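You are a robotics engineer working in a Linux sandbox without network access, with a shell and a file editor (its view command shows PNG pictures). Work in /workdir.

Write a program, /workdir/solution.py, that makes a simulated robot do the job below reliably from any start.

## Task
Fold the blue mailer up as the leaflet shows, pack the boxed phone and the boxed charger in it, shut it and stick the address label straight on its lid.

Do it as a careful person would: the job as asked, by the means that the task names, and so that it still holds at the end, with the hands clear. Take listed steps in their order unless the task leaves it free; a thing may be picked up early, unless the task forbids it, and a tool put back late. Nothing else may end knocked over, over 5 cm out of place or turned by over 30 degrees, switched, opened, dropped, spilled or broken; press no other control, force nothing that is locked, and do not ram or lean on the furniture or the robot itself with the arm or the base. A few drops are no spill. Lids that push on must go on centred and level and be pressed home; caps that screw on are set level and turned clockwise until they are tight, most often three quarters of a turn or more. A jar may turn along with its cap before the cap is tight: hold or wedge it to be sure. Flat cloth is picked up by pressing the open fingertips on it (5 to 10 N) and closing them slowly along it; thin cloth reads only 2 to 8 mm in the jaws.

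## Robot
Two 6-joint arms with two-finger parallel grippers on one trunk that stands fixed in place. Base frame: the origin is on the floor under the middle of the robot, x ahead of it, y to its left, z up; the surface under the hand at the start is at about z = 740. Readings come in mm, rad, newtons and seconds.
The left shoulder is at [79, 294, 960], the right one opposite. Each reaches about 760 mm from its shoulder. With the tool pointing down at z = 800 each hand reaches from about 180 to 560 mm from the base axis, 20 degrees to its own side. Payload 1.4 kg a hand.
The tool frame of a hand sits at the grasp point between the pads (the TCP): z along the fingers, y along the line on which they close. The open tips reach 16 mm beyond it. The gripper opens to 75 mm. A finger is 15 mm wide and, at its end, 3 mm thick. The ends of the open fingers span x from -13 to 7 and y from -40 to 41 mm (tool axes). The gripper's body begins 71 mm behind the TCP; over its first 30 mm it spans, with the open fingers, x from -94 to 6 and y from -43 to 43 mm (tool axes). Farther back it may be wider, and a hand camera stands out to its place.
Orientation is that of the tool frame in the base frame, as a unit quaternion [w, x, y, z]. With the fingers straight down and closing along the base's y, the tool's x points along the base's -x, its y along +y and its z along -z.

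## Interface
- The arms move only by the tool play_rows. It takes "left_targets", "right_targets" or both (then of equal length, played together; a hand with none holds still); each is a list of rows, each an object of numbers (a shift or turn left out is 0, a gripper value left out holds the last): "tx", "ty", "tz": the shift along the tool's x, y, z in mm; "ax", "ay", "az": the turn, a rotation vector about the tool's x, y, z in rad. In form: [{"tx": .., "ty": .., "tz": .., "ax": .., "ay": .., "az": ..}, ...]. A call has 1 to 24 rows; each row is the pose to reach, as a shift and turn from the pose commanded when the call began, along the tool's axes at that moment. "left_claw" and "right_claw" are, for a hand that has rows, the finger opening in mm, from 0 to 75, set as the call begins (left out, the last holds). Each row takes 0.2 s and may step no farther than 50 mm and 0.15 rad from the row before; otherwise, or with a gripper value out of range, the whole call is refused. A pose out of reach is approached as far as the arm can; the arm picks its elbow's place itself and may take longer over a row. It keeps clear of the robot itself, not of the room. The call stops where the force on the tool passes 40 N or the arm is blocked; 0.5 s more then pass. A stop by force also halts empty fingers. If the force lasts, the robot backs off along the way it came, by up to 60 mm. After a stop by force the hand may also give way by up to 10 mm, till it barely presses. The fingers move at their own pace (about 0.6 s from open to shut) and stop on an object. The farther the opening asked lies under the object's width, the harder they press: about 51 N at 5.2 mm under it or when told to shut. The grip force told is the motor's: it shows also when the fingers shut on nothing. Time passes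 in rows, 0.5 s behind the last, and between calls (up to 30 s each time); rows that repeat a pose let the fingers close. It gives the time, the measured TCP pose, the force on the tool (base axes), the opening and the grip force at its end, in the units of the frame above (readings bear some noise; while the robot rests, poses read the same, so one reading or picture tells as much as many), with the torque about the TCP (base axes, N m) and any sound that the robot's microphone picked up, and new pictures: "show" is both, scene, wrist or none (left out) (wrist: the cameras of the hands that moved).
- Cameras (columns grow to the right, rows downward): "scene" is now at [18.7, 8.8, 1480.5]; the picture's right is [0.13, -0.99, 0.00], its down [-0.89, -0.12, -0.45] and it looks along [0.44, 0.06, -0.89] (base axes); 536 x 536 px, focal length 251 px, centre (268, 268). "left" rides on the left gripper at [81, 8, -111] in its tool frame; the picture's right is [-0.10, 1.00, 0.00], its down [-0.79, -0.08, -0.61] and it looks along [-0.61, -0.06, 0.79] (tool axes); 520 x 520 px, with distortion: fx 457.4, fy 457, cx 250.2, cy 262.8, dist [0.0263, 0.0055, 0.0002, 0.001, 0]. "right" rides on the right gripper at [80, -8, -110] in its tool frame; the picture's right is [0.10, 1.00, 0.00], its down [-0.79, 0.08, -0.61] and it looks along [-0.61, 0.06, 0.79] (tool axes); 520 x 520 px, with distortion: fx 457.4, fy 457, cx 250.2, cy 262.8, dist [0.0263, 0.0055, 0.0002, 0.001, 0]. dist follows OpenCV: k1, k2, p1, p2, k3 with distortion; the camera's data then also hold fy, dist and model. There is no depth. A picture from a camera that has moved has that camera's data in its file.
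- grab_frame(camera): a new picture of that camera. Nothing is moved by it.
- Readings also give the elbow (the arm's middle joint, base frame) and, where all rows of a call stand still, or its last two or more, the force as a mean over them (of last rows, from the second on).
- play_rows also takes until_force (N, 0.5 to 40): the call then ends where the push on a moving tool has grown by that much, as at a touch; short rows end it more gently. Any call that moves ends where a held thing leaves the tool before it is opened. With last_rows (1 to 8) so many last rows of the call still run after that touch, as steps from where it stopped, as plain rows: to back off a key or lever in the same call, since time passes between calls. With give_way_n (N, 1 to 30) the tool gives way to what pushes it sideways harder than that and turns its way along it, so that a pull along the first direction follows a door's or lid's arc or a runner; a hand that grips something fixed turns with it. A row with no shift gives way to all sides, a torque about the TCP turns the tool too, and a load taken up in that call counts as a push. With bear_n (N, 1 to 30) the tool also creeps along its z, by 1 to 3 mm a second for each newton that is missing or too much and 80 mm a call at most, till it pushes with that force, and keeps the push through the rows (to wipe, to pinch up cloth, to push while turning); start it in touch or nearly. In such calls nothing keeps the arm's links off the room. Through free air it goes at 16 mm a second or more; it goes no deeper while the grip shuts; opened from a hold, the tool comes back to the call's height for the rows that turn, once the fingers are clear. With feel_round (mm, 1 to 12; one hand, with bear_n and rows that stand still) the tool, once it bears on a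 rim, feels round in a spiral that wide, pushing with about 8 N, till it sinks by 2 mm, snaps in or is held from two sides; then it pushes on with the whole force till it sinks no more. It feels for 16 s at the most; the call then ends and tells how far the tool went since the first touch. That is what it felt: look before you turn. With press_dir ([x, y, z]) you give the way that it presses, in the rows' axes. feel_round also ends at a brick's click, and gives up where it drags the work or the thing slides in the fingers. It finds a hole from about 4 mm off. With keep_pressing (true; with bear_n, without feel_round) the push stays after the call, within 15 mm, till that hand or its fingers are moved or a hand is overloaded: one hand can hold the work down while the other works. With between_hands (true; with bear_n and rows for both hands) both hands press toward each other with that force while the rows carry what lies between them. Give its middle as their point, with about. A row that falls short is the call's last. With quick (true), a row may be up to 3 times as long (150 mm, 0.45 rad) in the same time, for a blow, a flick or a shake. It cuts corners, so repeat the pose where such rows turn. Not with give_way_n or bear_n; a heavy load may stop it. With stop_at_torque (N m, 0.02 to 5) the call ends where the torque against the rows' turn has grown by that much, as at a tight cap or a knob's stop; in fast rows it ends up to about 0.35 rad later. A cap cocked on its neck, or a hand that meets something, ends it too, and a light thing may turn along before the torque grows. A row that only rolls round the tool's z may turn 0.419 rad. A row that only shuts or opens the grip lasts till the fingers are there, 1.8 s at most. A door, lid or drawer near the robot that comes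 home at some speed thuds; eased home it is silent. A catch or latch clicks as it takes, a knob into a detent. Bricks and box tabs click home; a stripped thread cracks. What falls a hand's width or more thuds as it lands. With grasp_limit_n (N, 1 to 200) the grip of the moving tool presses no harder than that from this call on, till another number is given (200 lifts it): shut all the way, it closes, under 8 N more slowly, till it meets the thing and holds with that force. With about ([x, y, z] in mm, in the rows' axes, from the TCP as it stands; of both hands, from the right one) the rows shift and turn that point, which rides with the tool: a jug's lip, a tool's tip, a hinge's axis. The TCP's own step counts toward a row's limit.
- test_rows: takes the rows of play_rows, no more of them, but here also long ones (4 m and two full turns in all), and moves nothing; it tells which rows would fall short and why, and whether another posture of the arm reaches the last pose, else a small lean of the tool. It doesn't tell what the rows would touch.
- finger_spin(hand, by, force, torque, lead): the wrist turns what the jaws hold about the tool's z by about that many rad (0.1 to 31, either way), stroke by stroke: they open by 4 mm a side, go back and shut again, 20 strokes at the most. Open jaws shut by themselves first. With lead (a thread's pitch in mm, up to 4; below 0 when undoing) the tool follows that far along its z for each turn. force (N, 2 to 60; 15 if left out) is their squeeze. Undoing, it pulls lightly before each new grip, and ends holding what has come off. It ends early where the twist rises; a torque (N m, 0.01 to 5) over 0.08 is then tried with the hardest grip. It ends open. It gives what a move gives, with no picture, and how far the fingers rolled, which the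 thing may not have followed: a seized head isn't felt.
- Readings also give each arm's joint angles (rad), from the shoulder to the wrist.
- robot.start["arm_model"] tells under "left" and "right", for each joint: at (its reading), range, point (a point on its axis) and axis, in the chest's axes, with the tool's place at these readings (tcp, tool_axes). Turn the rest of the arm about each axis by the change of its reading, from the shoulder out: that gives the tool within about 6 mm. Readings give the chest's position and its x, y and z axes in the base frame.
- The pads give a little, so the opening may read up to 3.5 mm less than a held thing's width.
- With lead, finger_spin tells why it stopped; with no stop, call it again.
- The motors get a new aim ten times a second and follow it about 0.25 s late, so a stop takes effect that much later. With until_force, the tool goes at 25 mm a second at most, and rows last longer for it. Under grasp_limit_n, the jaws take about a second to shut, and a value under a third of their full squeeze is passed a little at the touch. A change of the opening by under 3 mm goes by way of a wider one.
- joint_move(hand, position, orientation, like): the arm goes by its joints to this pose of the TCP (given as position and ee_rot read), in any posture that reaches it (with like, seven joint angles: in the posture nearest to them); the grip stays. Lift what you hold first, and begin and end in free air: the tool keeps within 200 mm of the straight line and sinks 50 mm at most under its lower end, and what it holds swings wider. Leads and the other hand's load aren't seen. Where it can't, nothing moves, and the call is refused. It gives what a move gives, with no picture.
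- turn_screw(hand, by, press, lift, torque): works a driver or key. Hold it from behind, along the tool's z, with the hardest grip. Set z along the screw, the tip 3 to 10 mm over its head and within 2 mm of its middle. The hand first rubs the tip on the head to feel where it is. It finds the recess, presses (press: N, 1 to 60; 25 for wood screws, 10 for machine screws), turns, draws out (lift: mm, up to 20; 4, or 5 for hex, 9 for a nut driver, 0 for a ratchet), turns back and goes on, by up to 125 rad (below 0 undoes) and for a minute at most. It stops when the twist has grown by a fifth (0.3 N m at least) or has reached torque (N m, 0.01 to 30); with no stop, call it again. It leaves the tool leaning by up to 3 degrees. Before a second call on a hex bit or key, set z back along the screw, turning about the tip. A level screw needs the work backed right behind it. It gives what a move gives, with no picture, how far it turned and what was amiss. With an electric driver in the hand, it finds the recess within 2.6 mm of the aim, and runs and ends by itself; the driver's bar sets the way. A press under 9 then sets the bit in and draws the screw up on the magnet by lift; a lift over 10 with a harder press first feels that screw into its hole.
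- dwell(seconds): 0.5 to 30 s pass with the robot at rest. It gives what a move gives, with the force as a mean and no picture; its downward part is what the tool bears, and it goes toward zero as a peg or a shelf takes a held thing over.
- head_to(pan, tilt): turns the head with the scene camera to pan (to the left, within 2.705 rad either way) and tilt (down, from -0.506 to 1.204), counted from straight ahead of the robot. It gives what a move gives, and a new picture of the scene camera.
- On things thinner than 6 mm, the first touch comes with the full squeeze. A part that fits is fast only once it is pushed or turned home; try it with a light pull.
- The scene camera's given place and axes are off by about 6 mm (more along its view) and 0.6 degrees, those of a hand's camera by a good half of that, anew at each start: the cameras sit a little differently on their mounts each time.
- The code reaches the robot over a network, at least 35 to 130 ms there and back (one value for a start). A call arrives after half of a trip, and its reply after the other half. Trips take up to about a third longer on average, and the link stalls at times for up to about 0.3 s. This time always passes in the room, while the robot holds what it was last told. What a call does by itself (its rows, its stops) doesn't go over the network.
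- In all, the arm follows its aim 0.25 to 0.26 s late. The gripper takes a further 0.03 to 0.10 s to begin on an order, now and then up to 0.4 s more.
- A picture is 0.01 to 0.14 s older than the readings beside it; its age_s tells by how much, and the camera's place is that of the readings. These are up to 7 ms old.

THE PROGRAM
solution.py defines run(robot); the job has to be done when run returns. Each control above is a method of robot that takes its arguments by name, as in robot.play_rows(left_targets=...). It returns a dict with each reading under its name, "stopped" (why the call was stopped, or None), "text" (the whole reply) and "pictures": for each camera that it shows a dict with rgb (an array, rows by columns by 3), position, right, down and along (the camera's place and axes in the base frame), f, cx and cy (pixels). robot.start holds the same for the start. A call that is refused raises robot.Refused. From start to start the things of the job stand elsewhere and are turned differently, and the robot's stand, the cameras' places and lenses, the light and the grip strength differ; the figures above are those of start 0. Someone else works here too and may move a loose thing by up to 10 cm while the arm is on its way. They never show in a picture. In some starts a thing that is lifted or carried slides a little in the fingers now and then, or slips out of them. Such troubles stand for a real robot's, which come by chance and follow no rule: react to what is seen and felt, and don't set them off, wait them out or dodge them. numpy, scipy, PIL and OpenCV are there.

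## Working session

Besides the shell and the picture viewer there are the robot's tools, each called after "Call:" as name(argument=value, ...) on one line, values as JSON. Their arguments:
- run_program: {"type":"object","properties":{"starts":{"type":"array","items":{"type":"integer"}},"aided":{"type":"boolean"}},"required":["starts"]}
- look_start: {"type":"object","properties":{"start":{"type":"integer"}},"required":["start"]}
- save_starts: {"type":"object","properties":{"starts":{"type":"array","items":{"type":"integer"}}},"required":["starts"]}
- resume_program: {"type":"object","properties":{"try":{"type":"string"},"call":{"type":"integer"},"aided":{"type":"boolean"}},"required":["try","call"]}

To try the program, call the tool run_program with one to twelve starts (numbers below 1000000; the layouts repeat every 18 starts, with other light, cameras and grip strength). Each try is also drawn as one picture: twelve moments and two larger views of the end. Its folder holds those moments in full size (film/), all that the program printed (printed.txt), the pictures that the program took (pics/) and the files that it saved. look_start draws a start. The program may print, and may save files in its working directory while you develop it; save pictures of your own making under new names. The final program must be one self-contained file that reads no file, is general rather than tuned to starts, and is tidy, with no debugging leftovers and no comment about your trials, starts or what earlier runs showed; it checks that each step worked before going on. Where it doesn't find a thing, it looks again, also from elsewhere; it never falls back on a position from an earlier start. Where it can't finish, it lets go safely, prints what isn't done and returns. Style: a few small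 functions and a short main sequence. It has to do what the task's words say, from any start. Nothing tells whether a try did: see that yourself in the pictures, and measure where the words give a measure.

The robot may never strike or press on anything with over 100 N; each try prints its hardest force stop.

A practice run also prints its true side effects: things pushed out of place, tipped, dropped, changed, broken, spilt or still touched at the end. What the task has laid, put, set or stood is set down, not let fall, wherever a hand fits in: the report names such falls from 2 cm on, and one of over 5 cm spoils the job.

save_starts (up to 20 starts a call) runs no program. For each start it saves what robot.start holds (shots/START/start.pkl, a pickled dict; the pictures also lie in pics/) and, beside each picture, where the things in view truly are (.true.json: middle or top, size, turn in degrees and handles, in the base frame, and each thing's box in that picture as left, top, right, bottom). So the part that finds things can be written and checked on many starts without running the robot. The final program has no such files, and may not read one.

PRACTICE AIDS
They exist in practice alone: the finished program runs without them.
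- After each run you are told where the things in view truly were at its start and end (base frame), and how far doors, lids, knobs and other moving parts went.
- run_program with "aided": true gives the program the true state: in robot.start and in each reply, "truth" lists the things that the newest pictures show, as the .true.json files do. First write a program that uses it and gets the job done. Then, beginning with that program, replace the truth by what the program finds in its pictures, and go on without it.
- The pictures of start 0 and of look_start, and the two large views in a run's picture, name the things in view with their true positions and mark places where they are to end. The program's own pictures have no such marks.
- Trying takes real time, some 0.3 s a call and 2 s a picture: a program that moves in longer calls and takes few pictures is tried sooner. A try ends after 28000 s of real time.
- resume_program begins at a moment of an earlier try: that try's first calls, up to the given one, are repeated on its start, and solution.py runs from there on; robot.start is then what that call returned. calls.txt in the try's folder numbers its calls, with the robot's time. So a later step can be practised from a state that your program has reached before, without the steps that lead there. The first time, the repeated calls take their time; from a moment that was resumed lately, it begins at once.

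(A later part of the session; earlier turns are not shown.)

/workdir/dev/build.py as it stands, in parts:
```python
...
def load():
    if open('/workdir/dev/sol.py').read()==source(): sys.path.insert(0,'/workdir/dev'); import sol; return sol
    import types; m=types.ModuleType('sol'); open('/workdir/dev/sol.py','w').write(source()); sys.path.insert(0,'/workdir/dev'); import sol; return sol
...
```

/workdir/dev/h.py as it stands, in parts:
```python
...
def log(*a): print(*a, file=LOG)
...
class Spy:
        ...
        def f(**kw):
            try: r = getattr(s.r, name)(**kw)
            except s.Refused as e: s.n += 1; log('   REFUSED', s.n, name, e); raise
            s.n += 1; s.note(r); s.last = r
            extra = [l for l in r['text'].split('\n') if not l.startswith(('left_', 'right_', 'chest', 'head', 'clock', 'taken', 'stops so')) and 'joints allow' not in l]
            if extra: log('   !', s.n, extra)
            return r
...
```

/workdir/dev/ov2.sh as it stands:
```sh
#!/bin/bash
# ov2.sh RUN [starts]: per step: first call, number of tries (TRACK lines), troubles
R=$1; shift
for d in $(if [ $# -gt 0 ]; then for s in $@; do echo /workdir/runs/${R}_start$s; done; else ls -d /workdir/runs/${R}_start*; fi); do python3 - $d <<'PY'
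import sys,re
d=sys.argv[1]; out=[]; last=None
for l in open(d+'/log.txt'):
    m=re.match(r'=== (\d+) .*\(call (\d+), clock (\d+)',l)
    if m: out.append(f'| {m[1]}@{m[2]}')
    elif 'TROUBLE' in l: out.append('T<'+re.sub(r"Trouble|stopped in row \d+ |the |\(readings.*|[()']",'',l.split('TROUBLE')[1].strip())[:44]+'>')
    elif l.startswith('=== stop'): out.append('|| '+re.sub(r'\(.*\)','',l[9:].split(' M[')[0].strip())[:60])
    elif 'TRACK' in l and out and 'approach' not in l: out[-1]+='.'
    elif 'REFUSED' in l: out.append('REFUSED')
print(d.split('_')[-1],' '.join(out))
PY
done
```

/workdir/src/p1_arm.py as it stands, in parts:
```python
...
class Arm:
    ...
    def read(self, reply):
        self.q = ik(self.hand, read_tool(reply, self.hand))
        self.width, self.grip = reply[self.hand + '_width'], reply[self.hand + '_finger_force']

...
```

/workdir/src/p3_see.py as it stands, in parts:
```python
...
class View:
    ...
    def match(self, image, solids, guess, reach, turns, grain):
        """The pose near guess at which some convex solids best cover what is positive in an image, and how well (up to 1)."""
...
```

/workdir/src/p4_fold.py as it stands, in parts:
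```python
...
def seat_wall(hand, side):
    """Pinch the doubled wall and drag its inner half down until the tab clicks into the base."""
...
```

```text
truly, parts that move: blue mailer left front ear turns from 90 (shut) to 0 (open) degrees: -0 at the start, -19.3 to 164.5 on the way, 89.4 at the end; blue mailer right inner wall turns from 90 (shut) to 0 (open) degrees: -0 at the start, -1.6 to 111.3 on the way, 94.4 at the end; blue mailer front wall turns from 90 (shut) to 0 (open) degrees: 0 at the start, 0 to 146.2 on the way, 82.9 at the end; blue mailer right wall top turns from 90 (shut) to 0 (open) degrees: -0 at the start, -0.3 to 87.4 on the way, 84.9 at the end; blue mailer right outer wall turns from 90 (shut) to 0 (open) degrees: -0 at the start, -0.7 to 90.3 on the way, 89.5 at the end; blue mailer right front ear turns from 90 (shut) to 0 (open) degrees: -0 at the start, -19.3 to 160.5 on the way, 89.4 at the end; blue mailer left outer wall turns from 90 (shut) to 0 (open) degrees: -0 at the start, -0 to 90.3 on the way, 89.5 at the end; blue mailer left wall top turns from 90 (shut) to 0 (open) degrees: -0 at the start, -0.2 to 86.5 on the way, 83 at the end
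pack the charger FAILED Trouble('it does not work') 588 M[374 25 0.0] lfe=89 ri=94 F=83 rt=85 ro=90 rfe=89 lo=90 lt=83 li=96 rbe=89 lbe=89 rw=5 B=83 lw=6

start 7: the program ran to its end; ended at 1038 s after 487 calls; force stops 0; side effects: none; picture: runs/090_start7/film.png
truly, at the start (base frame, mm): blue mailer middle [420.0, 10.0, 741.0], turned -79.0 degrees; boxed phone middle [402.0, -365.0, 749.0], turned 33.0 degrees; blue mailer inside top [424.0, 11.0, 743.0], turned -79.0 degrees; boxed charger middle [501.0, -314.0, 750.0], turned -18.0 degrees; address label middle [353.0, 388.0, 815.0], turned -109.0 degrees; blue mailer left front ear middle [320.0, 106.0, 741.0], turned to -0.0 degrees (shut 90.0, open 0.0); blue mailer left outer wall middle [398.0, 133.0, 741.0], turned to -0.0 degrees (shut 90.0, open 0.0); blue mailer front wall middle [339.0, -5.0, 741.0], turned to 0.0 degrees (shut 90.0, open 0.0); blue mailer left wall top middle [391.0, 167.0, 741.0], turned to -0.0 degrees (shut 90.0, open 0.0); blue mailer left inner wall middle [385.0, 200.0, 741.0], turned to -0.0 degrees (shut 90.0, open 0.0); blue mailer right front ear middle [361.0, -116.0, 741.0], turned to -0.0 degrees (shut 90.0, open 0.0); blue mailer left back ear middle [480.0, 136.0, 741.0], turned to 0.0 degrees (shut 90.0, open 0.0); blue mailer back wall middle [502.0, 25.0, 741.0], turned to -0.0 degrees (shut 90.0, open 0.0); blue mailer right outer wall middle [443.0, -113.0, 741.0], turned to -0.0 degrees (shut 90.0, open 0.0); blue mailer right wall top middle [450.0, -147.0, 741.0], turned to -0.0 degrees (shut 90.0, open 0.0); blue mailer right inner wall middle [456.0, -181.0, 741.0], turned to -0.0 degrees (shut 90.0, open 0.0)
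truly, at the end (base frame, mm): blue mailer middle [373.0, 15.0, 741.0], turned -95.0 degrees; boxed phone middle [402.0, -365.0, 749.0], turned 33.0 degrees; blue mailer inside top [377.0, 15.0, 743.0], turned -95.0 degrees; boxed charger middle [501.0, -314.0, 750.0], turned -18.0 degrees; address label middle [353.0, 388.0, 815.0], turned -109.0 degrees; blue mailer right lid wing middle [423.0, -95.0, 854.0], turned to 7.8 degrees (shut 90.0, open 0.0); blue mailer left lid wing middle [444.0, 114.0, 854.0], turned to 4.7 degrees (shut 90.0, open 0.0); blue mailer left inner wall middle [384.0, 133.0, 820.0], turned to 72.6 degrees (shut 90.0, open 0.0); blue mailer left wall top middle [385.0, 150.0, 793.0], turned to 4.2 degrees (shut 90.0, open 0.0); blue mailer tuck flap middle [444.0, 8.0, 931.0], turned to -1.3 degrees (shut 90.0, open 0.0); blue mailer right back ear middle [396.0, -80.0, 774.0], turned to 83.8 degrees (shut 90.0, open 0.0); blue mailer lid middle [436.0, 9.0, 854.0], turned to 0.6 degrees (shut 90.0, open 0.0); blue mailer left outer wall middle [383.0, 128.0, 766.0], turned to 51.0 degrees (shut 90.0, open 0.0); blue mailer left front ear middle [348.0, 110.0, 774.0], turned to 83.9 degrees (shut 90.0, open 0.0); blue mailer left back ear middle [414.0, 105.0, 774.0], turned to 81.3 degrees (shut 90.0, open 0.0); blue mailer right front ear middle [331.0, -74.0, 774.0], turned to 81.8 degrees (shut 90.0, open 0.0)
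truly, parts that move: blue mailer left front ear turns from 90 (shut) to 0 (open) degrees: -0 at the start, -20.4 to 163.9 on the way, 83.9 at the end; blue mailer left outer wall turns from 90 (shut) to 0 (open) degrees: -0 at the start, -0 to 90.4 on the way, 51 at the end; blue mailer front wall turns from 90 (shut) to 0 (open) degrees: 0 at the start, 0 to 146.7 on the way, 82 at the end; blue mailer left wall top turns from 90 (shut) to 0 (open) degrees: -0 at the start, -13.6 to 76.4 on the way, 4.2 at the end; blue mailer left inner wall turns from 90 (shut) to 0 (open) degrees: -0 at the start, -2.1 to 125.8 on the way, 72.6 at the end; blue mailer right front ear turns from 90 (shut) to 0 (open) degrees: -0 at the start, -20.4 to 161.1 on the way, 81.8 at the end; blue mailer left back ear turns from 90 (shut) to 0 (open) degrees: 0 at the start, -27.8 to 158.2 on the way, 81.3 at the end; blue mailer back wall turns from 90 (shut) to 0 (open) degrees: -0 at the start, -0.3 to 147.7 on the way, 83.6 at the end
fold the left wall FAILED Trouble('it does not work') 487 M[373 15 -5.0] lfe=84 lo=51 F=82 lt=4 li=73 rfe=82 lbe=81 B=84 rbe=84 rw=8 lw=5

start 9: the program ran to its end; ended at 1137 s after 552 calls; force stops 2, the hardest at 40 N; side effects: none; picture: runs/090_start9/film.png
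truly, at the start (base frame, mm): blue mailer middle [317.0, 37.0, 741.0], turned -120.0 degrees; boxed phone middle [257.0, -281.0, 749.0], turned -20.0 degrees; blue mailer inside top [320.0, 35.0, 743.0], turned -120.0 degrees; boxed charger middle [465.0, -353.0, 750.0], turned 142.0 degrees; address label middle [405.0, 331.0, 815.0], turned -70.0 degrees; blue mailer right lid wing middle [406.0, -136.0, 741.0], turned to 0.0 degrees (shut 90.0, open 0.0); blue mailer right back ear middle [330.0, -101.0, 741.0], turned to 0.0 degrees (shut 90.0, open 0.0); blue mailer front wall middle [245.0, 79.0, 741.0], turned to 0.0 degrees (shut 90.0, open 0.0); blue mailer left front ear middle [303.0, 176.0, 741.0], turned to -0.0 degrees (shut 90.0, open 0.0); blue mailer left outer wall middle [379.0, 145.0, 741.0], turned to -0.0 degrees (shut 90.0, open 0.0); blue mailer left wall top middle [397.0, 175.0, 741.0], turned to -0.0 degrees (shut 90.0, open 0.0); blue mailer right inner wall middle [219.0, -130.0, 741.0], turned to -0.0 degrees (shut 90.0, open 0.0); blue mailer right wall top middle [236.0, -101.0, 741.0], turned to -0.0 degrees (shut 90.0, open 0.0); blue mailer back wall middle [388.0, -5.0, 741.0], turned to -0.0 degrees (shut 90.0, open 0.0); blue mailer left back ear middle [444.0, 93.0, 741.0], turned to 0.0 degrees (shut 90.0, open 0.0); blue mailer right outer wall middle [254.0, -71.0, 741.0], turned to -0.0 degrees (shut 90.0, open 0.0)
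truly, at the end (base frame, mm): blue mailer middle [368.0, -20.0, 741.0], turned -87.0 degrees; boxed phone middle [260.0, -367.0, 749.0], turned -19.0 degrees; blue mailer inside top [372.0, -20.0, 743.0], turned -87.0 degrees; boxed charger middle [433.0, -354.0, 750.0], turned 142.0 degrees; address label middle [405.0, 331.0, 815.0], turned -70.0 degrees; blue mailer right lid wing middle [437.0, -122.0, 854.0], turned to 4.5 degrees (shut 90.0, open 0.0); blue mailer left lid wing middle [427.0, 88.0, 853.0], turned to 0.0 degrees (shut 90.0, open 0.0); blue mailer tuck flap middle [443.0, -16.0, 931.0], turned to -1.3 degrees (shut 90.0, open 0.0); blue mailer right back ear middle [425.0, -129.0, 772.0], turned to 10.0 degrees (shut 90.0, open 0.0); blue mailer right front ear middle [333.0, -115.0, 777.0], turned to 82.6 degrees (shut 90.0, open 0.0); blue mailer left back ear middle [419.0, 95.0, 771.0], turned to -7.3 degrees (shut 90.0, open 0.0); blue mailer right inner wall middle [378.0, -214.0, 742.0], turned to -0.0 degrees (shut 90.0, open 0.0); blue mailer lid middle [433.0, -17.0, 854.0], turned to -0.1 degrees (shut 90.0, open 0.0); blue mailer right wall top middle [376.0, -180.0, 742.0], turned to 0.2 degrees (shut 90.0, open 0.0); blue mailer left front ear middle [323.0, 70.0, 777.0], turned to 83.6 degrees (shut 90.0, open 0.0); blue mailer left inner wall middle [357.0, 173.0, 742.0], turned to -0.0 degrees (shut 90.0, open 0.0)
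truly, parts that move: blue mailer right lid wing turns from 90 (shut) to 0 (open) degrees: 0 at the start, 0 to 17.8 on the way, 4.5 at the end; blue mailer right back ear turns from 90 (shut) to 0 (open) degrees: 0 at the start, -26.5 to 36.8 on the way, 10 at the end; blue mailer front wall turns from 90 (shut) to 0 (open) degrees: 0 at the start, 0 to 148.2 on the way, 72.2 at the end; blue mailer left front ear turns from 90 (shut) to 0 (open) degrees: -0 at the start, -24 to 163 on the way, 83.6 at the end; blue mailer left outer wall turns from 90 (shut) to 0 (open) degrees: -0 at the start, -0 to 0.8 on the way, 0.1 at the end; blue mailer left wall top turns from 90 (shut) to 0 (open) degrees: -0 at the start, -0.1 to 0.4 on the way, -0.1 at the end; blue mailer right inner wall turns from 90 (shut) to 0 (open) degrees: -0 at the start, -0 to 0.5 on the way, -0 at the end; blue mailer right wall top turns from 90 (shut) to 0 (open) degrees: -0 at the start, -0.4 to 0.5 on the way, 0.2 at the end
fold the right back ear FAILED Trouble('it does not work') 552 M[368 -20 3.0] rw=4 rbe=10 F=72 lfe=84 B=83 lbe=-7 rfe=83

start 10: the program ran to its end; ended at 1150 s after 548 calls; force stops 0; side effects: none; picture: runs/090_start10/film.png
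truly, at the start (base frame, mm): blue mailer middle [416.0, 26.0, 741.0], turned -72.0 degrees; boxed phone middle [413.0, -379.0, 749.0], turned -5.0 degrees; blue mailer inside top [420.0, 27.0, 743.0], turned -72.0 degrees; boxed charger middle [514.0, -248.0, 750.0], turned -82.0 degrees; address label middle [425.0, 374.0, 815.0], turned -102.0 degrees; blue mailer left front ear middle [303.0, 107.0, 741.0], turned to -0.0 degrees (shut 90.0, open 0.0); blue mailer left outer wall middle [377.0, 144.0, 741.0], turned to -0.0 degrees (shut 90.0, open 0.0); blue mailer right front ear middle [374.0, -107.0, 741.0], turned to -0.0 degrees (shut 90.0, open 0.0); blue mailer left wall top middle [366.0, 177.0, 741.0], turned to -0.0 degrees (shut 90.0, open 0.0); blue mailer front wall middle [337.0, 0.0, 741.0], turned to 0.0 degrees (shut 90.0, open 0.0); blue mailer left inner wall middle [355.0, 210.0, 741.0], turned to -0.0 degrees (shut 90.0, open 0.0); blue mailer left back ear middle [458.0, 158.0, 741.0], turned to 0.0 degrees (shut 90.0, open 0.0); blue mailer right outer wall middle [455.0, -93.0, 741.0], turned to -0.0 degrees (shut 90.0, open 0.0); blue mailer right wall top middle [466.0, -126.0, 741.0], turned to -0.0 degrees (shut 90.0, open 0.0); blue mailer right inner wall middle [477.0, -158.0, 741.0], turned to -0.0 degrees (shut 90.0, open 0.0); blue mailer back wall middle [495.0, 52.0, 741.0], turned to -0.0 degrees (shut 90.0, open 0.0)
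truly, at the end (base frame, mm): blue mailer middle [393.0, 39.0, 741.0], turned -101.0 degrees; boxed phone middle [413.0, -379.0, 749.0], turned -5.0 degrees; blue mailer inside top [397.0, 38.0, 743.0], turned -101.0 degrees; boxed charger middle [513.0, -280.0, 750.0], turned -83.0 degrees; address label middle [425.0, 374.0, 815.0], turned -102.0 degrees; blue mailer right lid wing middle [434.0, -76.0, 854.0], turned to 8.4 degrees (shut 90.0, open 0.0); blue mailer left lid wing middle [476.0, 129.0, 854.0], turned to 4.1 degrees (shut 90.0, open 0.0); blue mailer left inner wall middle [416.0, 152.0, 819.0], turned to 73.3 degrees (shut 90.0, open 0.0); blue mailer tuck flap middle [467.0, 24.0, 931.0], turned to -1.3 degrees (shut 90.0, open 0.0); blue mailer left wall top middle [420.0, 171.0, 794.0], turned to 9.1 degrees (shut 90.0, open 0.0); blue mailer lid middle [457.0, 26.0, 854.0], turned to 0.8 degrees (shut 90.0, open 0.0); blue mailer right back ear middle [407.0, -58.0, 774.0], turned to 83.0 degrees (shut 90.0, open 0.0); blue mailer left outer wall middle [415.0, 150.0, 766.0], turned to 51.2 degrees (shut 90.0, open 0.0); blue mailer left front ear middle [378.0, 135.0, 774.0], turned to 85.3 degrees (shut 90.0, open 0.0); blue mailer left back ear middle [444.0, 124.0, 774.0], turned to 80.7 degrees (shut 90.0, open 0.0); blue mailer right inner wall middle [355.0, -151.0, 743.0], turned to -0.0 degrees (shut 90.0, open 0.0)
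truly, parts that move: blue mailer left front ear turns from 90 (shut) to 0 (open) degrees: -0 at the start, -21.9 to 166.5 on the way, 85.3 at the end; blue mailer left outer wall turns from 90 (shut) to 0 (open) degrees: -0 at the start, -0 to 90.4 on the way, 51.2 at the end; blue mailer right front ear turns from 90 (shut) to 0 (open) degrees: -0 at the start, -21.9 to 161.3 on the way, 82.1 at the end; blue mailer left wall top turns from 90 (shut) to 0 (open) degrees: -0 at the start, -7.3 to 78.6 on the way, 9.1 at the end; blue mailer front wall turns from 90 (shut) to 0 (open) degrees: 0 at the start, 0 to 147.3 on the way, 81.8 at the end; blue mailer left inner wall turns from 90 (shut) to 0 (open) degrees: -0 at the start, -1 to 125.4 on the way, 73.3 at the end; blue mailer left back ear turns from 90 (shut) to 0 (open) degrees: 0 at the start, -28 to 156.1 on the way, 80.7 at the end; blue mailer right outer wall turns from 90 (shut) to 0 (open) degrees: -0 at the start, -0.7 to 1.4 on the way, 0.7 at the end
fold the left wall FAILED Trouble('it does not work') 548 M[393 39 -11.0] lfe=85 lo=51 rfe=82 lt=9 F=82 li=73 lbe=81 B=82 rbe=83 rw=8 lw=4

start 11: the program ran to its end; ended at 1106 s after 541 calls; force stops 3, the hardest at 40 N; side effects: none; picture: runs/090_start11/film.png
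truly, at the start (base frame, mm): blue mailer middle [371.0, 120.0, 741.0], turned -117.0 degrees; boxed phone middle [282.0, -300.0, 749.0], turned 60.0 degrees; blue mailer inside top [374.0, 118.0, 743.0], turned -117.0 degrees; boxed charger middle [437.0, -247.0, 750.0], turned 45.0 degrees; address label middle [394.0, 444.0, 815.0], turned -105.0 degrees; blue mailer right inner wall middle [282.0, -52.0, 741.0], turned to -0.0 degrees (shut 90.0, open 0.0); blue mailer right wall top middle [297.0, -22.0, 741.0], turned to -0.0 degrees (shut 90.0, open 0.0); blue mailer right outer wall middle [313.0, 9.0, 741.0], turned to -0.0 degrees (shut 90.0, open 0.0); blue mailer right back ear middle [391.0, -18.0, 741.0], turned to 0.0 degrees (shut 90.0, open 0.0); blue mailer right lid wing middle [468.0, -49.0, 741.0], turned to 0.0 degrees (shut 90.0, open 0.0); blue mailer front wall middle [297.0, 158.0, 741.0], turned to 0.0 degrees (shut 90.0, open 0.0); blue mailer right front ear middle [247.0, 57.0, 741.0], turned to -0.0 degrees (shut 90.0, open 0.0); blue mailer left front ear middle [350.0, 257.0, 741.0], turned to -0.0 degrees (shut 90.0, open 0.0); blue mailer back wall middle [445.0, 82.0, 741.0], turned to -0.0 degrees (shut 90.0, open 0.0); blue mailer left outer wall middle [428.0, 231.0, 741.0], turned to -0.0 degrees (shut 90.0, open 0.0); blue mailer left wall top middle [444.0, 262.0, 741.0], turned to -0.0 degrees (shut 90.0, open 0.0)
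truly, at the end (base frame, mm): blue mailer middle [387.0, 60.0, 741.0], turned -87.0 degrees; boxed phone middle [282.0, -300.0, 749.0], turned 60.0 degrees; blue mailer inside top [391.0, 60.0, 743.0], turned -87.0 degrees; boxed charger middle [438.0, -277.0, 750.0], turned 45.0 degrees; address label middle [394.0, 444.0, 815.0], turned -105.0 degrees; blue mailer left lid wing middle [435.0, 168.0, 854.0], turned to 5.3 degrees (shut 90.0, open 0.0); blue mailer right lid wing middle [448.0, -42.0, 854.0], turned to 3.9 degrees (shut 90.0, open 0.0); blue mailer right inner wall middle [394.0, -56.0, 817.0], turned to 70.3 degrees (shut 90.0, open 0.0); blue mailer tuck flap middle [448.0, 63.0, 932.0], turned to -1.1 degrees (shut 90.0, open 0.0); blue mailer left wall top middle [381.0, 150.0, 805.0], turned to 79.6 degrees (shut 90.0, open 0.0); blue mailer right wall top middle [395.0, -76.0, 793.0], turned to 14.7 degrees (shut 90.0, open 0.0); blue mailer lid middle [443.0, 63.0, 854.0], turned to -1.1 degrees (shut 90.0, open 0.0); blue mailer left back ear middle [411.0, 151.0, 772.0], turned to 89.4 degrees (shut 90.0, open 0.0); blue mailer left outer wall middle [381.0, 153.0, 773.0], turned to 89.6 degrees (shut 90.0, open 0.0); blue mailer left inner wall middle [382.0, 146.0, 775.0], turned to 99.6 degrees (shut 90.0, open 0.0); blue mailer left front ear middle [353.0, 148.0, 771.0], turned to 89.5 degrees (shut 90.0, open 0.0)
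truly, parts that move: blue mailer right inner wall turns from 90 (shut) to 0 (open) degrees: -0 at the start, -0.5 to 122.7 on the way, 70.3 at the end; blue mailer right wall top turns from 90 (shut) to 0 (open) degrees: -0 at the start, -7.1 to 93.2 on the way, 14.7 at the end; blue mailer right outer wall turns from 90 (shut) to 0 (open) degrees: -0 at the start, -0.8 to 91.5 on the way, 49.5 at the end; blue mailer right back ear turns from 90 (shut) to 0 (open) degrees: 0 at the start, -27.7 to 161.4 on the way, 84.4 at the end; blue mailer right lid wing turns from 90 (shut) to 0 (open) degrees: 0 at the start, 0 to 25.5 on the way, 3.9 at the end; blue mailer front wall turns from 90 (shut) to 0 (open) degrees: 0 at the start, 0 to 147.5 on the way, 90.5 at the end; blue mailer right front ear turns from 90 (shut) to 0 (open) degrees: -0 at the start, -22.2 to 163.3 on the way, 86.6 at the end; blue mailer left front ear turns from 90 (shut) to 0 (open) degrees: -0 at the start, -22.2 to 162.9 on the way, 89.5 at the end
fold the right wall FAILED Trouble('it does not work') 541 M[387 60 3.0] ri=70 rt=15 ro=50 rbe=84 rw=4 F=90 rfe=87 lfe=90 B=88 lo=90 lt=80 lbe=89 li=100 lw=5

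start 12: the program ran to its end; ended at 1200 s after 564 calls; force stops 2, the hardest at 40 N; side effects: none; picture: runs/090_start12/film.png
truly, at the start (base frame, mm): blue mailer middle [390.0, 119.0, 741.0], turned -62.0 degrees; boxed phone middle [291.0, -231.0, 749.0], turned 127.0 degrees; blue mailer inside top [393.0, 121.0, 743.0], turned -62.0 degrees; boxed charger middle [499.0, -257.0, 750.0], turned -146.0 degrees; address label middle [327.0, 424.0, 815.0], turned -105.0 degrees; blue mailer right front ear middle [371.0, -19.0, 741.0], turned to -0.0 degrees (shut 90.0, open 0.0); blue mailer right wall top middle [466.0, -22.0, 741.0], turned to -0.0 degrees (shut 90.0, open 0.0); blue mailer right outer wall middle [449.0, 9.0, 741.0], turned to -0.0 degrees (shut 90.0, open 0.0); blue mailer right inner wall middle [482.0, -52.0, 741.0], turned to -0.0 degrees (shut 90.0, open 0.0); blue mailer front wall middle [317.0, 80.0, 741.0], turned to 0.0 degrees (shut 90.0, open 0.0); blue mailer left front ear middle [265.0, 179.0, 741.0], turned to -0.0 degrees (shut 90.0, open 0.0); blue mailer left outer wall middle [330.0, 229.0, 741.0], turned to -0.0 degrees (shut 90.0, open 0.0); blue mailer left wall top middle [314.0, 260.0, 741.0], turned to -0.0 degrees (shut 90.0, open 0.0); blue mailer left inner wall middle [298.0, 289.0, 741.0], turned to -0.0 degrees (shut 90.0, open 0.0); blue mailer right back ear middle [515.0, 58.0, 741.0], turned to 0.0 degrees (shut 90.0, open 0.0); blue mailer left back ear middle [408.0, 257.0, 741.0], turned to 0.0 degrees (shut 90.0, open 0.0)
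truly, at the end (base frame, mm): blue mailer middle [379.0, 36.0, 741.0], turned -89.0 degrees; boxed phone middle [259.0, -291.0, 749.0], turned 126.0 degrees; blue mailer inside top [383.0, 36.0, 743.0], turned -89.0 degrees; boxed charger middle [499.0, -257.0, 750.0], turned -146.0 degrees; address label middle [327.0, 424.0, 815.0], turned -105.0 degrees; blue mailer right lid wing middle [451.0, -67.0, 853.0], turned to 3.6 degrees (shut 90.0, open 0.0); blue mailer left lid wing middle [444.0, 142.0, 853.0], turned to 8.2 degrees (shut 90.0, open 0.0); blue mailer left inner wall middle [376.0, 156.0, 821.0], turned to 73.0 degrees (shut 90.0, open 0.0); blue mailer left wall top middle [376.0, 171.0, 793.0], turned to -0.5 degrees (shut 90.0, open 0.0); blue mailer tuck flap middle [466.0, 38.0, 929.0], turned to -1.4 degrees (shut 90.0, open 0.0); blue mailer right back ear middle [414.0, -57.0, 775.0], turned to 80.5 degrees (shut 90.0, open 0.0); blue mailer left outer wall middle [376.0, 149.0, 766.0], turned to 51.2 degrees (shut 90.0, open 0.0); blue mailer left back ear middle [410.0, 130.0, 775.0], turned to 81.8 degrees (shut 90.0, open 0.0); blue mailer right front ear middle [347.0, -56.0, 775.0], turned to 86.4 degrees (shut 90.0, open 0.0); blue mailer right inner wall middle [383.0, -158.0, 742.0], turned to -0.0 degrees (shut 90.0, open 0.0); blue mailer left front ear middle [342.0, 129.0, 775.0], turned to 81.8 degrees (shut 90.0, open 0.0)
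truly, parts that move: blue mailer right front ear turns from 90 (shut) to 0 (open) degrees: -0 at the start, -23.5 to 168.8 on the way, 86.4 at the end; blue mailer right wall top turns from 90 (shut) to 0 (open) degrees: -0 at the start, -0.4 to 0.1 on the way, -0.1 at the end; blue mailer right outer wall turns from 90 (shut) to 0 (open) degrees: -0 at the start, -0.8 to 0.8 on the way, 0.4 at the end; blue mailer right inner wall turns from 90 (shut) to 0 (open) degrees: -0 at the start, -0 to 0.4 on the way, -0 at the end; blue mailer front wall turns from 90 (shut) to 0 (open) degrees: 0 at the start, 0 to 147.9 on the way, 80.9 at the end; blue mailer left front ear turns from 90 (shut) to 0 (open) degrees: -0 at the start, -23.5 to 159.7 on the way, 81.8 at the end; blue mailer left outer wall turns from 90 (shut) to 0 (open) degrees: -0 at the start, -0 to 90.7 on the way, 51.2 at the end; blue mailer left wall top turns from 90 (shut) to 0 (open) degrees: -0 at the start, -18.7 to 73.4 on the way, -0.5 at the end
fold the left wall FAILED Trouble('it does not work') 564 M[379 36 1.0] rfe=86 F=81 lfe=82 lo=51 li=73 rbe=80 lbe=82 B=81 rw=4 lw=8 Lid=-3

start 13: the program ran to its end; ended at 1147 s after 533 calls; force stops 0; side effects: none; picture: runs/090_start13/film.png
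truly, at the start (base frame, mm): blue mailer middle [410.0, 77.0, 741.0], turned -100.0 degrees; boxed phone middle [329.0, -210.0, 749.0], turned 108.0 degrees; blue mailer inside top [414.0, 76.0, 743.0], turned -100.0 degrees; boxed charger middle [478.0, -219.0, 750.0], turned -45.0 degrees; address label middle [366.0, 457.0, 815.0], turned -85.0 degrees; blue mailer left front ear middle [349.0, 202.0, 741.0], turned to -0.0 degrees (shut 90.0, open 0.0); blue mailer left outer wall middle [431.0, 200.0, 741.0], turned to -0.0 degrees (shut 90.0, open 0.0); blue mailer front wall middle [328.0, 91.0, 741.0], turned to 0.0 degrees (shut 90.0, open 0.0); blue mailer left wall top middle [437.0, 234.0, 741.0], turned to -0.0 degrees (shut 90.0, open 0.0); blue mailer left inner wall middle [443.0, 268.0, 741.0], turned to -0.0 degrees (shut 90.0, open 0.0); blue mailer left back ear middle [509.0, 174.0, 741.0], turned to 0.0 degrees (shut 90.0, open 0.0); blue mailer back wall middle [492.0, 62.0, 741.0], turned to -0.0 degrees (shut 90.0, open 0.0); blue mailer right front ear middle [310.0, -20.0, 741.0], turned to -0.0 degrees (shut 90.0, open 0.0); blue mailer right outer wall middle [388.0, -46.0, 741.0], turned to -0.0 degrees (shut 90.0, open 0.0); blue mailer left lid wing middle [590.0, 152.0, 741.0], turned to 0.0 degrees (shut 90.0, open 0.0); blue mailer lid middle [572.0, 49.0, 741.0], turned to -0.0 degrees (shut 90.0, open 0.0)
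truly, at the end (base frame, mm): blue mailer middle [386.0, 26.0, 741.0], turned -94.0 degrees; boxed phone middle [331.0, -300.0, 749.0], turned 107.0 degrees; blue mailer inside top [390.0, 25.0, 743.0], turned -94.0 degrees; boxed charger middle [479.0, -252.0, 750.0], turned -45.0 degrees; address label middle [366.0, 457.0, 815.0], turned -85.0 degrees; blue mailer right lid wing middle [445.0, -84.0, 853.0], turned to 7.2 degrees (shut 90.0, open 0.0); blue mailer left lid wing middle [463.0, 125.0, 853.0], turned to 2.9 degrees (shut 90.0, open 0.0); blue mailer left inner wall middle [394.0, 140.0, 819.0], turned to 74.0 degrees (shut 90.0, open 0.0); blue mailer left wall top middle [396.0, 160.0, 794.0], turned to 8.6 degrees (shut 90.0, open 0.0); blue mailer tuck flap middle [469.0, 19.0, 930.0], turned to -1.4 degrees (shut 90.0, open 0.0); blue mailer left outer wall middle [394.0, 139.0, 766.0], turned to 51.1 degrees (shut 90.0, open 0.0); blue mailer right back ear middle [414.0, -69.0, 775.0], turned to 83.3 degrees (shut 90.0, open 0.0); blue mailer left back ear middle [427.0, 116.0, 775.0], turned to 81.6 degrees (shut 90.0, open 0.0); blue mailer left front ear middle [359.0, 119.0, 774.0], turned to 87.8 degrees (shut 90.0, open 0.0); blue mailer lid middle [456.0, 20.0, 853.0], turned to 1.2 degrees (shut 90.0, open 0.0); blue mailer right front ear middle [345.0, -65.0, 774.0], turned to 80.5 degrees (shut 90.0, open 0.0)
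truly, parts that move: blue mailer left front ear turns from 90 (shut) to 0 (open) degrees: -0 at the start, -21.5 to 170.5 on the way, 87.8 at the end; blue mailer left outer wall turns from 90 (shut) to 0 (open) degrees: -0 at the start, -0 to 90.4 on the way, 51.1 at the end; blue mailer front wall turns from 90 (shut) to 0 (open) degrees: 0 at the start, 0 to 147.2 on the way, 81.8 at the end; blue mailer left wall top turns from 90 (shut) to 0 (open) degrees: -0 at the start, -17.5 to 81.2 on the way, 8.6 at the end; blue mailer left inner wall turns from 90 (shut) to 0 (open) degrees: -0 at the start, -1.2 to 128.8 on the way, 74 at the end; blue mailer left back ear turns from 90 (shut) to 0 (open) degrees: 0 at the start, -27.3 to 158.3 on the way, 81.6 at the end; blue mailer back wall turns from 90 (shut) to 0 (open) degrees: -0 at the start, -0.3 to 148.2 on the way, 79.9 at the end; blue mailer right front ear turns from 90 (shut) to 0 (open) degrees: -0 at the start, -21.5 to 157.8 on the way, 80.5 at the end
fold the left wall FAILED Trouble('it does not work') 533 M[386 26 -4.0] lfe=88 lo=51 F=82 lt=9 li=74 lbe=82 B=80 rfe=80 lw=3 rbe=83 rw=7

start 15: the program ran to its end; ended at 293 s after 161 calls; force stops 0; side effects: none; picture: runs/090_start15/film.png
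truly, at the start (base frame, mm): blue mailer middle [295.0, 89.0, 741.0], turned -53.0 degrees; boxed phone middle [254.0, -272.0, 749.0], turned 104.0 degrees; blue mailer inside top [299.0, 92.0, 743.0], turned -53.0 degrees; boxed charger middle [449.0, -210.0, 750.0], turned -104.0 degrees; address label middle [293.0, 396.0, 815.0], turned -57.0 degrees; blue mailer back wall middle [362.0, 139.0, 741.0], turned to -0.0 degrees (shut 90.0, open 0.0); blue mailer lid middle [427.0, 188.0, 741.0], turned to -0.0 degrees (shut 90.0, open 0.0); blue mailer left back ear middle [293.0, 228.0, 741.0], turned to 0.0 degrees (shut 90.0, open 0.0); blue mailer left lid wing middle [364.0, 272.0, 741.0], turned to 0.0 degrees (shut 90.0, open 0.0); blue mailer left outer wall middle [220.0, 189.0, 741.0], turned to -0.0 degrees (shut 90.0, open 0.0); blue mailer right back ear middle [428.0, 48.0, 741.0], turned to 0.0 degrees (shut 90.0, open 0.0); blue mailer right lid wing middle [490.0, 104.0, 741.0], turned to 0.0 degrees (shut 90.0, open 0.0); blue mailer tuck flap middle [489.0, 234.0, 741.0], turned to -0.0 degrees (shut 90.0, open 0.0); blue mailer left wall top middle [200.0, 217.0, 741.0], turned to -0.0 degrees (shut 90.0, open 0.0); blue mailer right front ear middle [298.0, -50.0, 741.0], turned to -0.0 degrees (shut 90.0, open 0.0); blue mailer right outer wall middle [370.0, -11.0, 741.0], turned to -0.0 degrees (shut 90.0, open 0.0)
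truly, at the end (base frame, mm): blue mailer middle [324.0, 35.0, 742.0], turned -87.0 degrees; boxed phone middle [254.0, -272.0, 749.0], turned 104.0 degrees; blue mailer inside top [328.0, 35.0, 743.0], turned -87.0 degrees; boxed charger middle [449.0, -210.0, 750.0], turned -104.0 degrees; address label middle [293.0, 396.0, 815.0], turned -57.0 degrees; blue mailer left inner wall middle [314.0, 229.0, 742.0], turned to -0.0 degrees (shut 90.0, open 0.0); blue mailer left wall top middle [316.0, 195.0, 742.0], turned to -0.0 degrees (shut 90.0, open 0.0); blue mailer right inner wall middle [333.0, -158.0, 742.0], turned to -0.0 degrees (shut 90.0, open 0.0); blue mailer right wall top middle [331.0, -124.0, 742.0], turned to -0.0 degrees (shut 90.0, open 0.0); blue mailer left outer wall middle [318.0, 160.0, 742.0], turned to 0.2 degrees (shut 90.0, open 0.0); blue mailer right outer wall middle [330.0, -90.0, 742.0], turned to 0.1 degrees (shut 90.0, open 0.0); blue mailer left back ear middle [400.0, 152.0, 742.0], turned to 0.1 degrees (shut 90.0, open 0.0); blue mailer right back ear middle [411.0, -73.0, 742.0], turned to 0.0 degrees (shut 90.0, open 0.0); blue mailer right front ear middle [248.0, -81.0, 742.0], turned to 0.2 degrees (shut 90.0, open 0.0); label feeder middle [329.0, 419.0, 777.0], turned -57.0 degrees; blue mailer left front ear middle [237.0, 144.0, 742.0], turned to 0.0 degrees (shut 90.0, open 0.0)
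truly, parts that move: blue mailer back wall turns from 90 (shut) to 0 (open) degrees: -0 at the start, -0 to -0 on the way, -0 at the end; blue mailer lid turns from 90 (shut) to 0 (open) degrees: -0 at the start, -0 to -0 on the way, 0 at the end; blue mailer left back ear turns from 90 (shut) to 0 (open) degrees: 0 at the start, 0 to 0.1 on the way, 0.1 at the end; blue mailer left lid wing turns from 90 (shut) to 0 (open) degrees: 0 at the start, 0 to 0 on the way, 0 at the end; blue mailer left outer wall turns from 90 (shut) to 0 (open) degrees: -0 at the start, -0 to 0.2 on the way, 0.2 at the end; blue mailer right back ear turns from 90 (shut) to 0 (open) degrees: 0 at the start, 0 to 0 on the way, 0 at the end; blue mailer right lid wing turns from 90 (shut) to 0 (open) degrees: 0 at the start, 0 to 0 on the way, 0 at the end; blue mailer tuck flap turns from 90 (shut) to 0 (open) degrees: -0 at the start, -0 to -0 on the way, -0 at the end
start the front wall FAILED Trouble('it does not work') 161 M[324 35 3.0]

start 16: the program ran to its end; ended at 656 s after 327 calls; force stops 0; side effects: none; picture: runs/090_start16/film.png
truly, at the start (base frame, mm): blue mailer middle [413.0, 56.0, 741.0], turned -54.0 degrees; boxed phone middle [326.0, -315.0, 749.0], turned -23.0 degrees; blue mailer inside top [416.0, 59.0, 743.0], turned -54.0 degrees; boxed charger middle [474.0, -217.0, 750.0], turned 163.0 degrees; address label middle [451.0, 334.0, 815.0], turned -66.0 degrees; blue mailer left front ear middle [281.0, 99.0, 741.0], turned to -0.0 degrees (shut 90.0, open 0.0); blue mailer left outer wall middle [339.0, 157.0, 741.0], turned to -0.0 degrees (shut 90.0, open 0.0); blue mailer left wall top middle [319.0, 186.0,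 741.0], turned to -0.0 degrees (shut 90.0, open 0.0); blue mailer left inner wall middle [299.0, 213.0, 741.0], turned to -0.0 degrees (shut 90.0, open 0.0); blue mailer right front ear middle [413.0, -83.0, 741.0], turned to -0.0 degrees (shut 90.0, open 0.0); blue mailer front wall middle [346.0, 8.0, 741.0], turned to 0.0 degrees (shut 90.0, open 0.0); blue mailer left back ear middle [413.0, 195.0, 741.0], turned to 0.0 degrees (shut 90.0, open 0.0); blue mailer back wall middle [480.0, 105.0, 741.0], turned to -0.0 degrees (shut 90.0, open 0.0); blue mailer right outer wall middle [487.0, -45.0, 741.0], turned to -0.0 degrees (shut 90.0, open 0.0); blue mailer right wall top middle [507.0, -73.0, 741.0], turned to -0.0 degrees (shut 90.0, open 0.0); blue mailer left lid wing middle [484.0, 238.0, 741.0], turned to 0.0 degrees (shut 90.0, open 0.0)
truly, at the end (base frame, mm): blue mailer middle [375.0, -14.0, 741.0], turned -90.0 degrees; boxed phone middle [324.0, -366.0, 749.0], turned -23.0 degrees; blue mailer inside top [379.0, -14.0, 743.0], turned -90.0 degrees; boxed charger middle [499.0, -279.0, 750.0], turned 163.0 degrees; address label middle [451.0, 334.0, 815.0], turned -66.0 degrees; blue mailer left lid wing middle [486.0, 92.0, 835.0], turned to 0.1 degrees (shut 90.0, open 0.0); blue mailer right lid wing middle [487.0, -118.0, 835.0], turned to -0.5 degrees (shut 90.0, open 0.0); blue mailer left back ear middle [439.0, 99.0, 769.0], turned to -1.9 degrees (shut 90.0, open 0.0); blue mailer right back ear middle [439.0, -126.0, 769.0], turned to -2.3 degrees (shut 90.0, open 0.0); blue mailer left inner wall middle [375.0, 180.0, 742.0], turned to 0.0 degrees (shut 90.0, open 0.0); blue mailer right inner wall middle [375.0, -207.0, 742.0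], turned to 0.2 degrees (shut 90.0, open 0.0); blue mailer right wall top middle [375.0, -173.0, 742.0], turned to -0.2 degrees (shut 90.0, open 0.0); blue mailer left wall top middle [375.0, 146.0, 742.0], turned to -0.0 degrees (shut 90.0, open 0.0); blue mailer right outer wall middle [375.0, -139.0, 742.0], turned to 0.0 degrees (shut 90.0, open 0.0); blue mailer left outer wall middle [375.0, 111.0, 742.0], turned to 0.0 degrees (shut 90.0, open 0.0); blue mailer tuck flap middle [541.0, -13.0, 890.0], turned to 0.1 degrees (shut 90.0, open 0.0)
truly, parts that move: blue mailer left front ear turns from 90 (shut) to 0 (open) degrees: -0 at the start, -0 to 0.3 on the way, 0.2 at the end; blue mailer left outer wall turns from 90 (shut) to 0 (open) degrees: -0 at the start, -0 to 0.8 on the way, 0 at the end; blue mailer left wall top turns from 90 (shut) to 0 (open) degrees: -0 at the start, -0.1 to 0.1 on the way, -0 at the end; blue mailer left inner wall turns from 90 (shut) to 0 (open) degrees: -0 at the start, -0.1 to 0.1 on the way, 0 at the end; blue mailer right front ear turns from 90 (shut) to 0 (open) degrees: -0 at the start, -0 to 1.5 on the way, 1.2 at the end; blue mailer front wall turns from 90 (shut) to 0 (open) degrees: 0 at the start, 0 to 54.6 on the way, 15.9 at the end; blue mailer left back ear turns from 90 (shut) to 0 (open) degrees: 0 at the start, -14.4 to 0.2 on the way, -1.9 at the end; blue mailer back wall turns from 90 (shut) to 0 (open) degrees: -0 at the start, -0.4 to 142.9 on the way, 67 at the end
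fold the back wall FAILED Trouble('it does not work') 327 M[375 -14 0.0] F=16 lbe=-2 B=67 rbe=-2 Lid=-22

start 17: the program ran to its end; ended at 1431 s after 698 calls; force stops 2, the hardest at 40 N; side effects: none; picture: runs/090_start17/film.png
truly, at the start (base frame, mm): blue mailer middle [362.0, 111.0, 741.0], turned -106.0 degrees; boxed phone middle [363.0, -242.0, 749.0], turned -59.0 degrees; blue mailer inside top [366.0, 110.0, 743.0], turned -106.0 degrees; boxed charger middle [548.0, -146.0, 750.0], turned 154.0 degrees; address label middle [393.0, 434.0, 815.0], turned -82.0 degrees; blue mailer front wall middle [283.0, 134.0, 741.0], turned to 0.0 degrees (shut 90.0, open 0.0); blue mailer right inner wall middle [308.0, -75.0, 741.0], turned to -0.0 degrees (shut 90.0, open 0.0); blue mailer right wall top middle [317.0, -43.0, 741.0], turned to -0.0 degrees (shut 90.0, open 0.0); blue mailer right front ear middle [252.0, 26.0, 741.0], turned to -0.0 degrees (shut 90.0, open 0.0); blue mailer right outer wall middle [327.0, -9.0, 741.0], turned to -0.0 degrees (shut 90.0, open 0.0); blue mailer left front ear middle [316.0, 242.0, 741.0], turned to -0.0 degrees (shut 90.0, open 0.0); blue mailer left outer wall middle [398.0, 231.0, 741.0], turned to -0.0 degrees (shut 90.0, open 0.0); blue mailer right back ear middle [409.0, -20.0, 741.0], turned to 0.0 degrees (shut 90.0, open 0.0); blue mailer left wall top middle [408.0, 264.0, 741.0], turned to -0.0 degrees (shut 90.0, open 0.0); blue mailer back wall middle [442.0, 87.0, 741.0], turned to -0.0 degrees (shut 90.0, open 0.0); blue mailer left inner wall middle [417.0, 297.0, 741.0], turned to -0.0 degrees (shut 90.0, open 0.0)
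truly, at the end (base frame, mm): blue mailer middle [375.0, 35.0, 741.0], turned -93.0 degrees; boxed phone middle [362.0, -304.0, 749.0], turned -59.0 degrees; blue mailer inside top [379.0, 35.0, 743.0], turned -93.0 degrees; boxed charger middle [552.0, -209.0, 750.0], turned 154.0 degrees; address label middle [393.0, 434.0, 815.0], turned -82.0 degrees; blue mailer right lid wing middle [425.0, -73.0, 854.0], turned to 5.9 degrees (shut 90.0, open 0.0); blue mailer left lid wing middle [437.0, 137.0, 854.0], turned to 1.3 degrees (shut 90.0, open 0.0); blue mailer right inner wall middle [369.0, -81.0, 815.0], turned to 72.9 degrees (shut 90.0, open 0.0); blue mailer left wall top middle [380.0, 125.0, 805.0], turned to 77.8 degrees (shut 90.0, open 0.0); blue mailer right wall top middle [368.0, -102.0, 792.0], turned to 16.2 degrees (shut 90.0, open 0.0); blue mailer tuck flap middle [439.0, 32.0, 932.0], turned to -1.3 degrees (shut 90.0, open 0.0); blue mailer left outer wall middle [380.0, 128.0, 773.0], turned to 89.7 degrees (shut 90.0, open 0.0); blue mailer left inner wall middle [380.0, 121.0, 775.0], turned to 101.4 degrees (shut 90.0, open 0.0); blue mailer left back ear middle [410.0, 123.0, 772.0], turned to 89.5 degrees (shut 90.0, open 0.0); blue mailer left front ear middle [351.0, 126.0, 771.0], turned to 89.5 degrees (shut 90.0, open 0.0); blue mailer right outer wall middle [369.0, -79.0, 765.0], turned to 48.1 degrees (shut 90.0, open 0.0)
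truly, parts that move: blue mailer front wall turns from 90 (shut) to 0 (open) degrees: 0 at the start, 0 to 148.5 on the way, 90.9 at the end; blue mailer right inner wall turns from 90 (shut) to 0 (open) degrees: -0 at the start, -15.5 to 125.2 on the way, 72.9 at the end; blue mailer right wall top turns from 90 (shut) to 0 (open) degrees: -0 at the start, -11.1 to 127.5 on the way, 16.2 at the end; blue mailer right front ear turns from 90 (shut) to 0 (open) degrees: -0 at the start, -25.1 to 167.3 on the way, 96.7 at the end; blue mailer right outer wall turns from 90 (shut) to 0 (open) degrees: -0 at the start, -0.5 to 86.7 on the way, 48.1 at the end; blue mailer left front ear turns from 90 (shut) to 0 (open) degrees: -0 at the start, -25.1 to 160.6 on the way, 89.5 at the end; blue mailer left outer wall turns from 90 (shut) to 0 (open) degrees: -0 at the start, -0 to 90.4 on the way, 89.7 at the end; blue mailer right back ear turns from 90 (shut) to 0 (open) degrees: 0 at the start, -29 to 161 on the way, 95.6 at the end
fold the right wall FAILED Trouble('it does not work') 698 M[375 35 -3.0] F=91 ri=73 rt=16 rfe=97 ro=48 lfe=90 lo=90 rbe=96 lt=78 B=88 li=101 rw=6 lbe=90
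```

```bash
cd /workdir
bash dev/ov2.sh 090 | sed 's/T<it does not work>//' | cut -c1-420
```

```text
start0 | 0@60...... | 1@108.. | 2@133. | 3@149.. | 4@175....... | 5@256.. | 6@288... | 7@343. | 8@369.. | 9@399 T<side does not come off table>.. T<side does not come off table>.. T<side does not come off table>.. T<side does not come off table>.  || fold the left wall FAILED Trouble
start10 | 0@61......... | 1@143.. | 2@168. | 3@185. | 4@197. | 5@219.. | 6@257.. | 7@285. | 8@309.. | 9@349..............  || fold the left wall FAILED Trouble
start11 | 0@60............ | 1@169.. | 2@204. | 3@220. | 4@233. | 5@255.. | 6@282.. | 7@312. | 8@339.. | 9@367. | 10@416. T<side does not come off table>.....  || fold the right wall FAILED Trouble
start12 | 0@60............ | 1@164.. | 2@189. | 3@206. | 4@219. | 5@241....... | 6@321.. | 7@351. | 8@376.. | 9@404....  || fold the left wall FAILED Trouble
start13 | 0@60.......... | 1@163.. | 2@188. | 3@205. | 4@218. | 5@240....... | 6@322.. | 7@350. | 8@373.. | 9@402....  || fold the left wall FAILED Trouble
start15 | 0@81.... T<an arm could not reach>.. T<an arm could not reach>.. T<an arm could not reach>.. T<an arm could not reach>.  || start the front wall FAILED Trouble
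start16 | 0@59............ | 1@175.. | 2@210.........  || fold the back wall FAILED Trouble
start17 | 0@59............. | 1@186.. | 2@211. | 3@227. | 4@244. | 5@276.. | 6@311.. | 7@343. | 8@366.. | 9@400. | 10@447...................  || fold the right wall FAILED Trouble
start2 | 0@60............. | 1@188.. | 2@213. | 3@230. | 4@243. | 5@265.. | 6@294.. | 7@322. | 8@345.. | 9@376. | 10@441.. | 11@501. | 12@530.. T<a pose lies beyond right arm>.. T<a pose lies beyond right arm>.. T<a pose lies beyond right arm>.  || pack the charger FAILED Trouble
start4 | 0@59.......... | 1@161.. | 2@186. | 3@202 | 4@202. | 5@224.. | 6@263.. | 7@299. | 8@323.. | 9@359. | 10@409.. | 11@458. | 12@488.. T<a pose lies beyond right arm>.. T<a pose lies beyond right arm>.. T<a pose lies beyond right arm>.  || pack the charger FAILED Trouble
start7 | 0@60....... | 1@114.. | 2@139. | 3@156. | 4@169. | 5@191.. | 6@221.. | 7@251. | 8@275.. | 9@306 T<side does not come off table>.. T<side does not come off table>....  || fold the left wall FAILED Trouble
start9 | 0@67.......... | 1@172.. | 2@197..... | 3@243. | 4@256. | 5@278............ | 6@416.. | 7@444....  || fold the right back ear FAILED Trouble
```

```bash
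cd /workdir; cat > dev/seat.py <<'E'
import glob,re,sys
for d in sorted(glob.glob(f'/workdir/runs/{sys.argv[1]}_start*')):
    L=open(d+'/log.txt').read().split('\n'); out=''; prev=0
    for l in L:
        m=re.match(r'\s*(\d+) \S*seat_wall:(\d+)\s+(\w) \[(.*?)\] e\[(.*?)\] w(\d+) g(\d+)',l)
        if 'click' in l: out+=' CLICK'
        if m:
            h=m[3]; A=dict(re.findall(r'(\w+)=(-?\d+)',l)); n=int(m[1])
            if n-prev>5: out+=f"\n{d.split('start')[1]} {n} {h} F{A.get('F')} B{A.get('B')}"
            prev=n
            if int(m[7])>9 and int(m[6])>3: out+=f" w{m[6]}g{m[7]}t{A.get(h+'t',0)}"
    print(out,end='')
E
python3 dev/seat.py 090 | python3 -c "
import sys
for l in sys.stdin:
    w=l.split(); o=[x for i,x in enumerate(w) if i==0 or x!=w[i-1]]; print(' '.join(o)[:190])" | awk '{c[$1]++} c[$1]<=2'
```

```text
10 376 l F82 B82 w9g19t67 w9g34t69 w8g33t68 w9g19t68 w9g21t78 w9g20t79 w9g10t75 w9g33t75 w9g25t75 w9g26t75 w9g32t74
10 416 l F82 B92 w49g51t-7 w48g51t-7
11 394 l F83 B83 w9g12t69 w9g34t69 w9g16t69 CLICK w9g18t82 w9g17t82
11 503 r F91 B83 w45g56t0 w44g56t-7
12 432 l F83 B81
12 489 l F81 B79 w9g19t68 w8g38t63 w8g37t62 w8g32t62 w8g38t62 w9g10t63 w9g22t63 w9g22t68 w9g40t62
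13 441 l F82 B82 w9g32t69 w9g34t69 w9g27t70 w9g27t68 w9g27t67 w9g36t70
13 480 l F91 B92 w48g54t-16 w46g54t-18
17 427 l F83 B83 w9g30t70 w9g25t70 w9g14t69 CLICK w9g16t87 w9g15t87
17 498 r F81 B83
2 421 l F83 B83 w8g32t67 w8g34t69 CLICK w9g10t83
2 469 r F83 B83 w9g23t70 w9g33t70 w8g35t69 w9g24t70 w8g33t70 w9g24t66 w9g25t66 w9g11t69 w9g15t69 CLICK w9g18t87 w9g16t87
4 386 l F83 B84 w9g13t69 w9g35t70 w8g36t70 w9g21t69 CLICK w9g23t80
4 438 r F83 B83 w9g15t69 w9g35t69 w9g10t69 CLICK w9g11t84 w9g10t84
7 437 l F82 B82 w9g14t68 w8g38t70 w8g37t70 w9g28t70 w8g35t69 w9g34t69 w9g35t69 w9g28t68 w9g29t68
7 475 l F92 B84 w56g54t-14
```

```bash
cd /workdir; python3 - <<'E'
import glob,sys,pickle,re
def records(path):
    with open(path,'rb') as f:
        while f.peek(1): yield pickle.load(f)
for run in ('090_start10','090_start13','090_start2','090_start4','090_start7'):
    G={}
    for l in open(f'/workdir/runs/{run}/log.txt'):
        m=re.match(r'\s*(\d+) \S*seat_wall.* w(\d+) g(\d+)',l)
        if m: G[int(m[1])]=m[3]
    out=[]
    for r in records(f'/workdir/runs/{run}/servo.pkl'):
        if r[0] in G and 'jaws' in r[8] and r[8]['jaws']<8: out.append(f"{r[8].get('grip','H')}>{G[r[0]]}")
    print(run,' '.join(out[:34]))
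E
grep -h "^ *3[78][0-9] " runs/090_start10/calls.txt | cut -c1-160 | head -8
```

```text
090_start10 H>19 7>34 17>34 7>9 15>33 7>7 19>19 7>10 16>33 7>25 21>26 7>8 17>32 H>51 H>51 H>51
090_start13 H>8 7>32 17>32 7>8 15>34 7>7 19>34 7>27 16>27 7>27 21>27 7>36 17>36 H>54 H>54 H>47
090_start2 H>32 7>8 17>34 7>9 15>9 H>39 H>23 7>8 17>33 7>9 15>35 7>24 19>24 7>8 16>33 7>24 21>25 7>11 17>15 H>39
090_start4 H>13 7>5 17>35 7>9 15>36 7>21 19>21 H>44 H>15 7>6 17>35 7>10 15>9 H>41
090_start7 H>14 7>38 17>37 7>28 15>28 7>7 19>35 7>34 16>35 7>8 21>35 7>28 17>29 H>54
370 761.5 s play_rows
371 764.2 s play_rows
372 765.6 s play_rows
373 767.4 s play_rows
374 769.0 s play_rows
375 770.6 s play_rows
376 772.5 s play_rows
377 774.3 s play_rows
```

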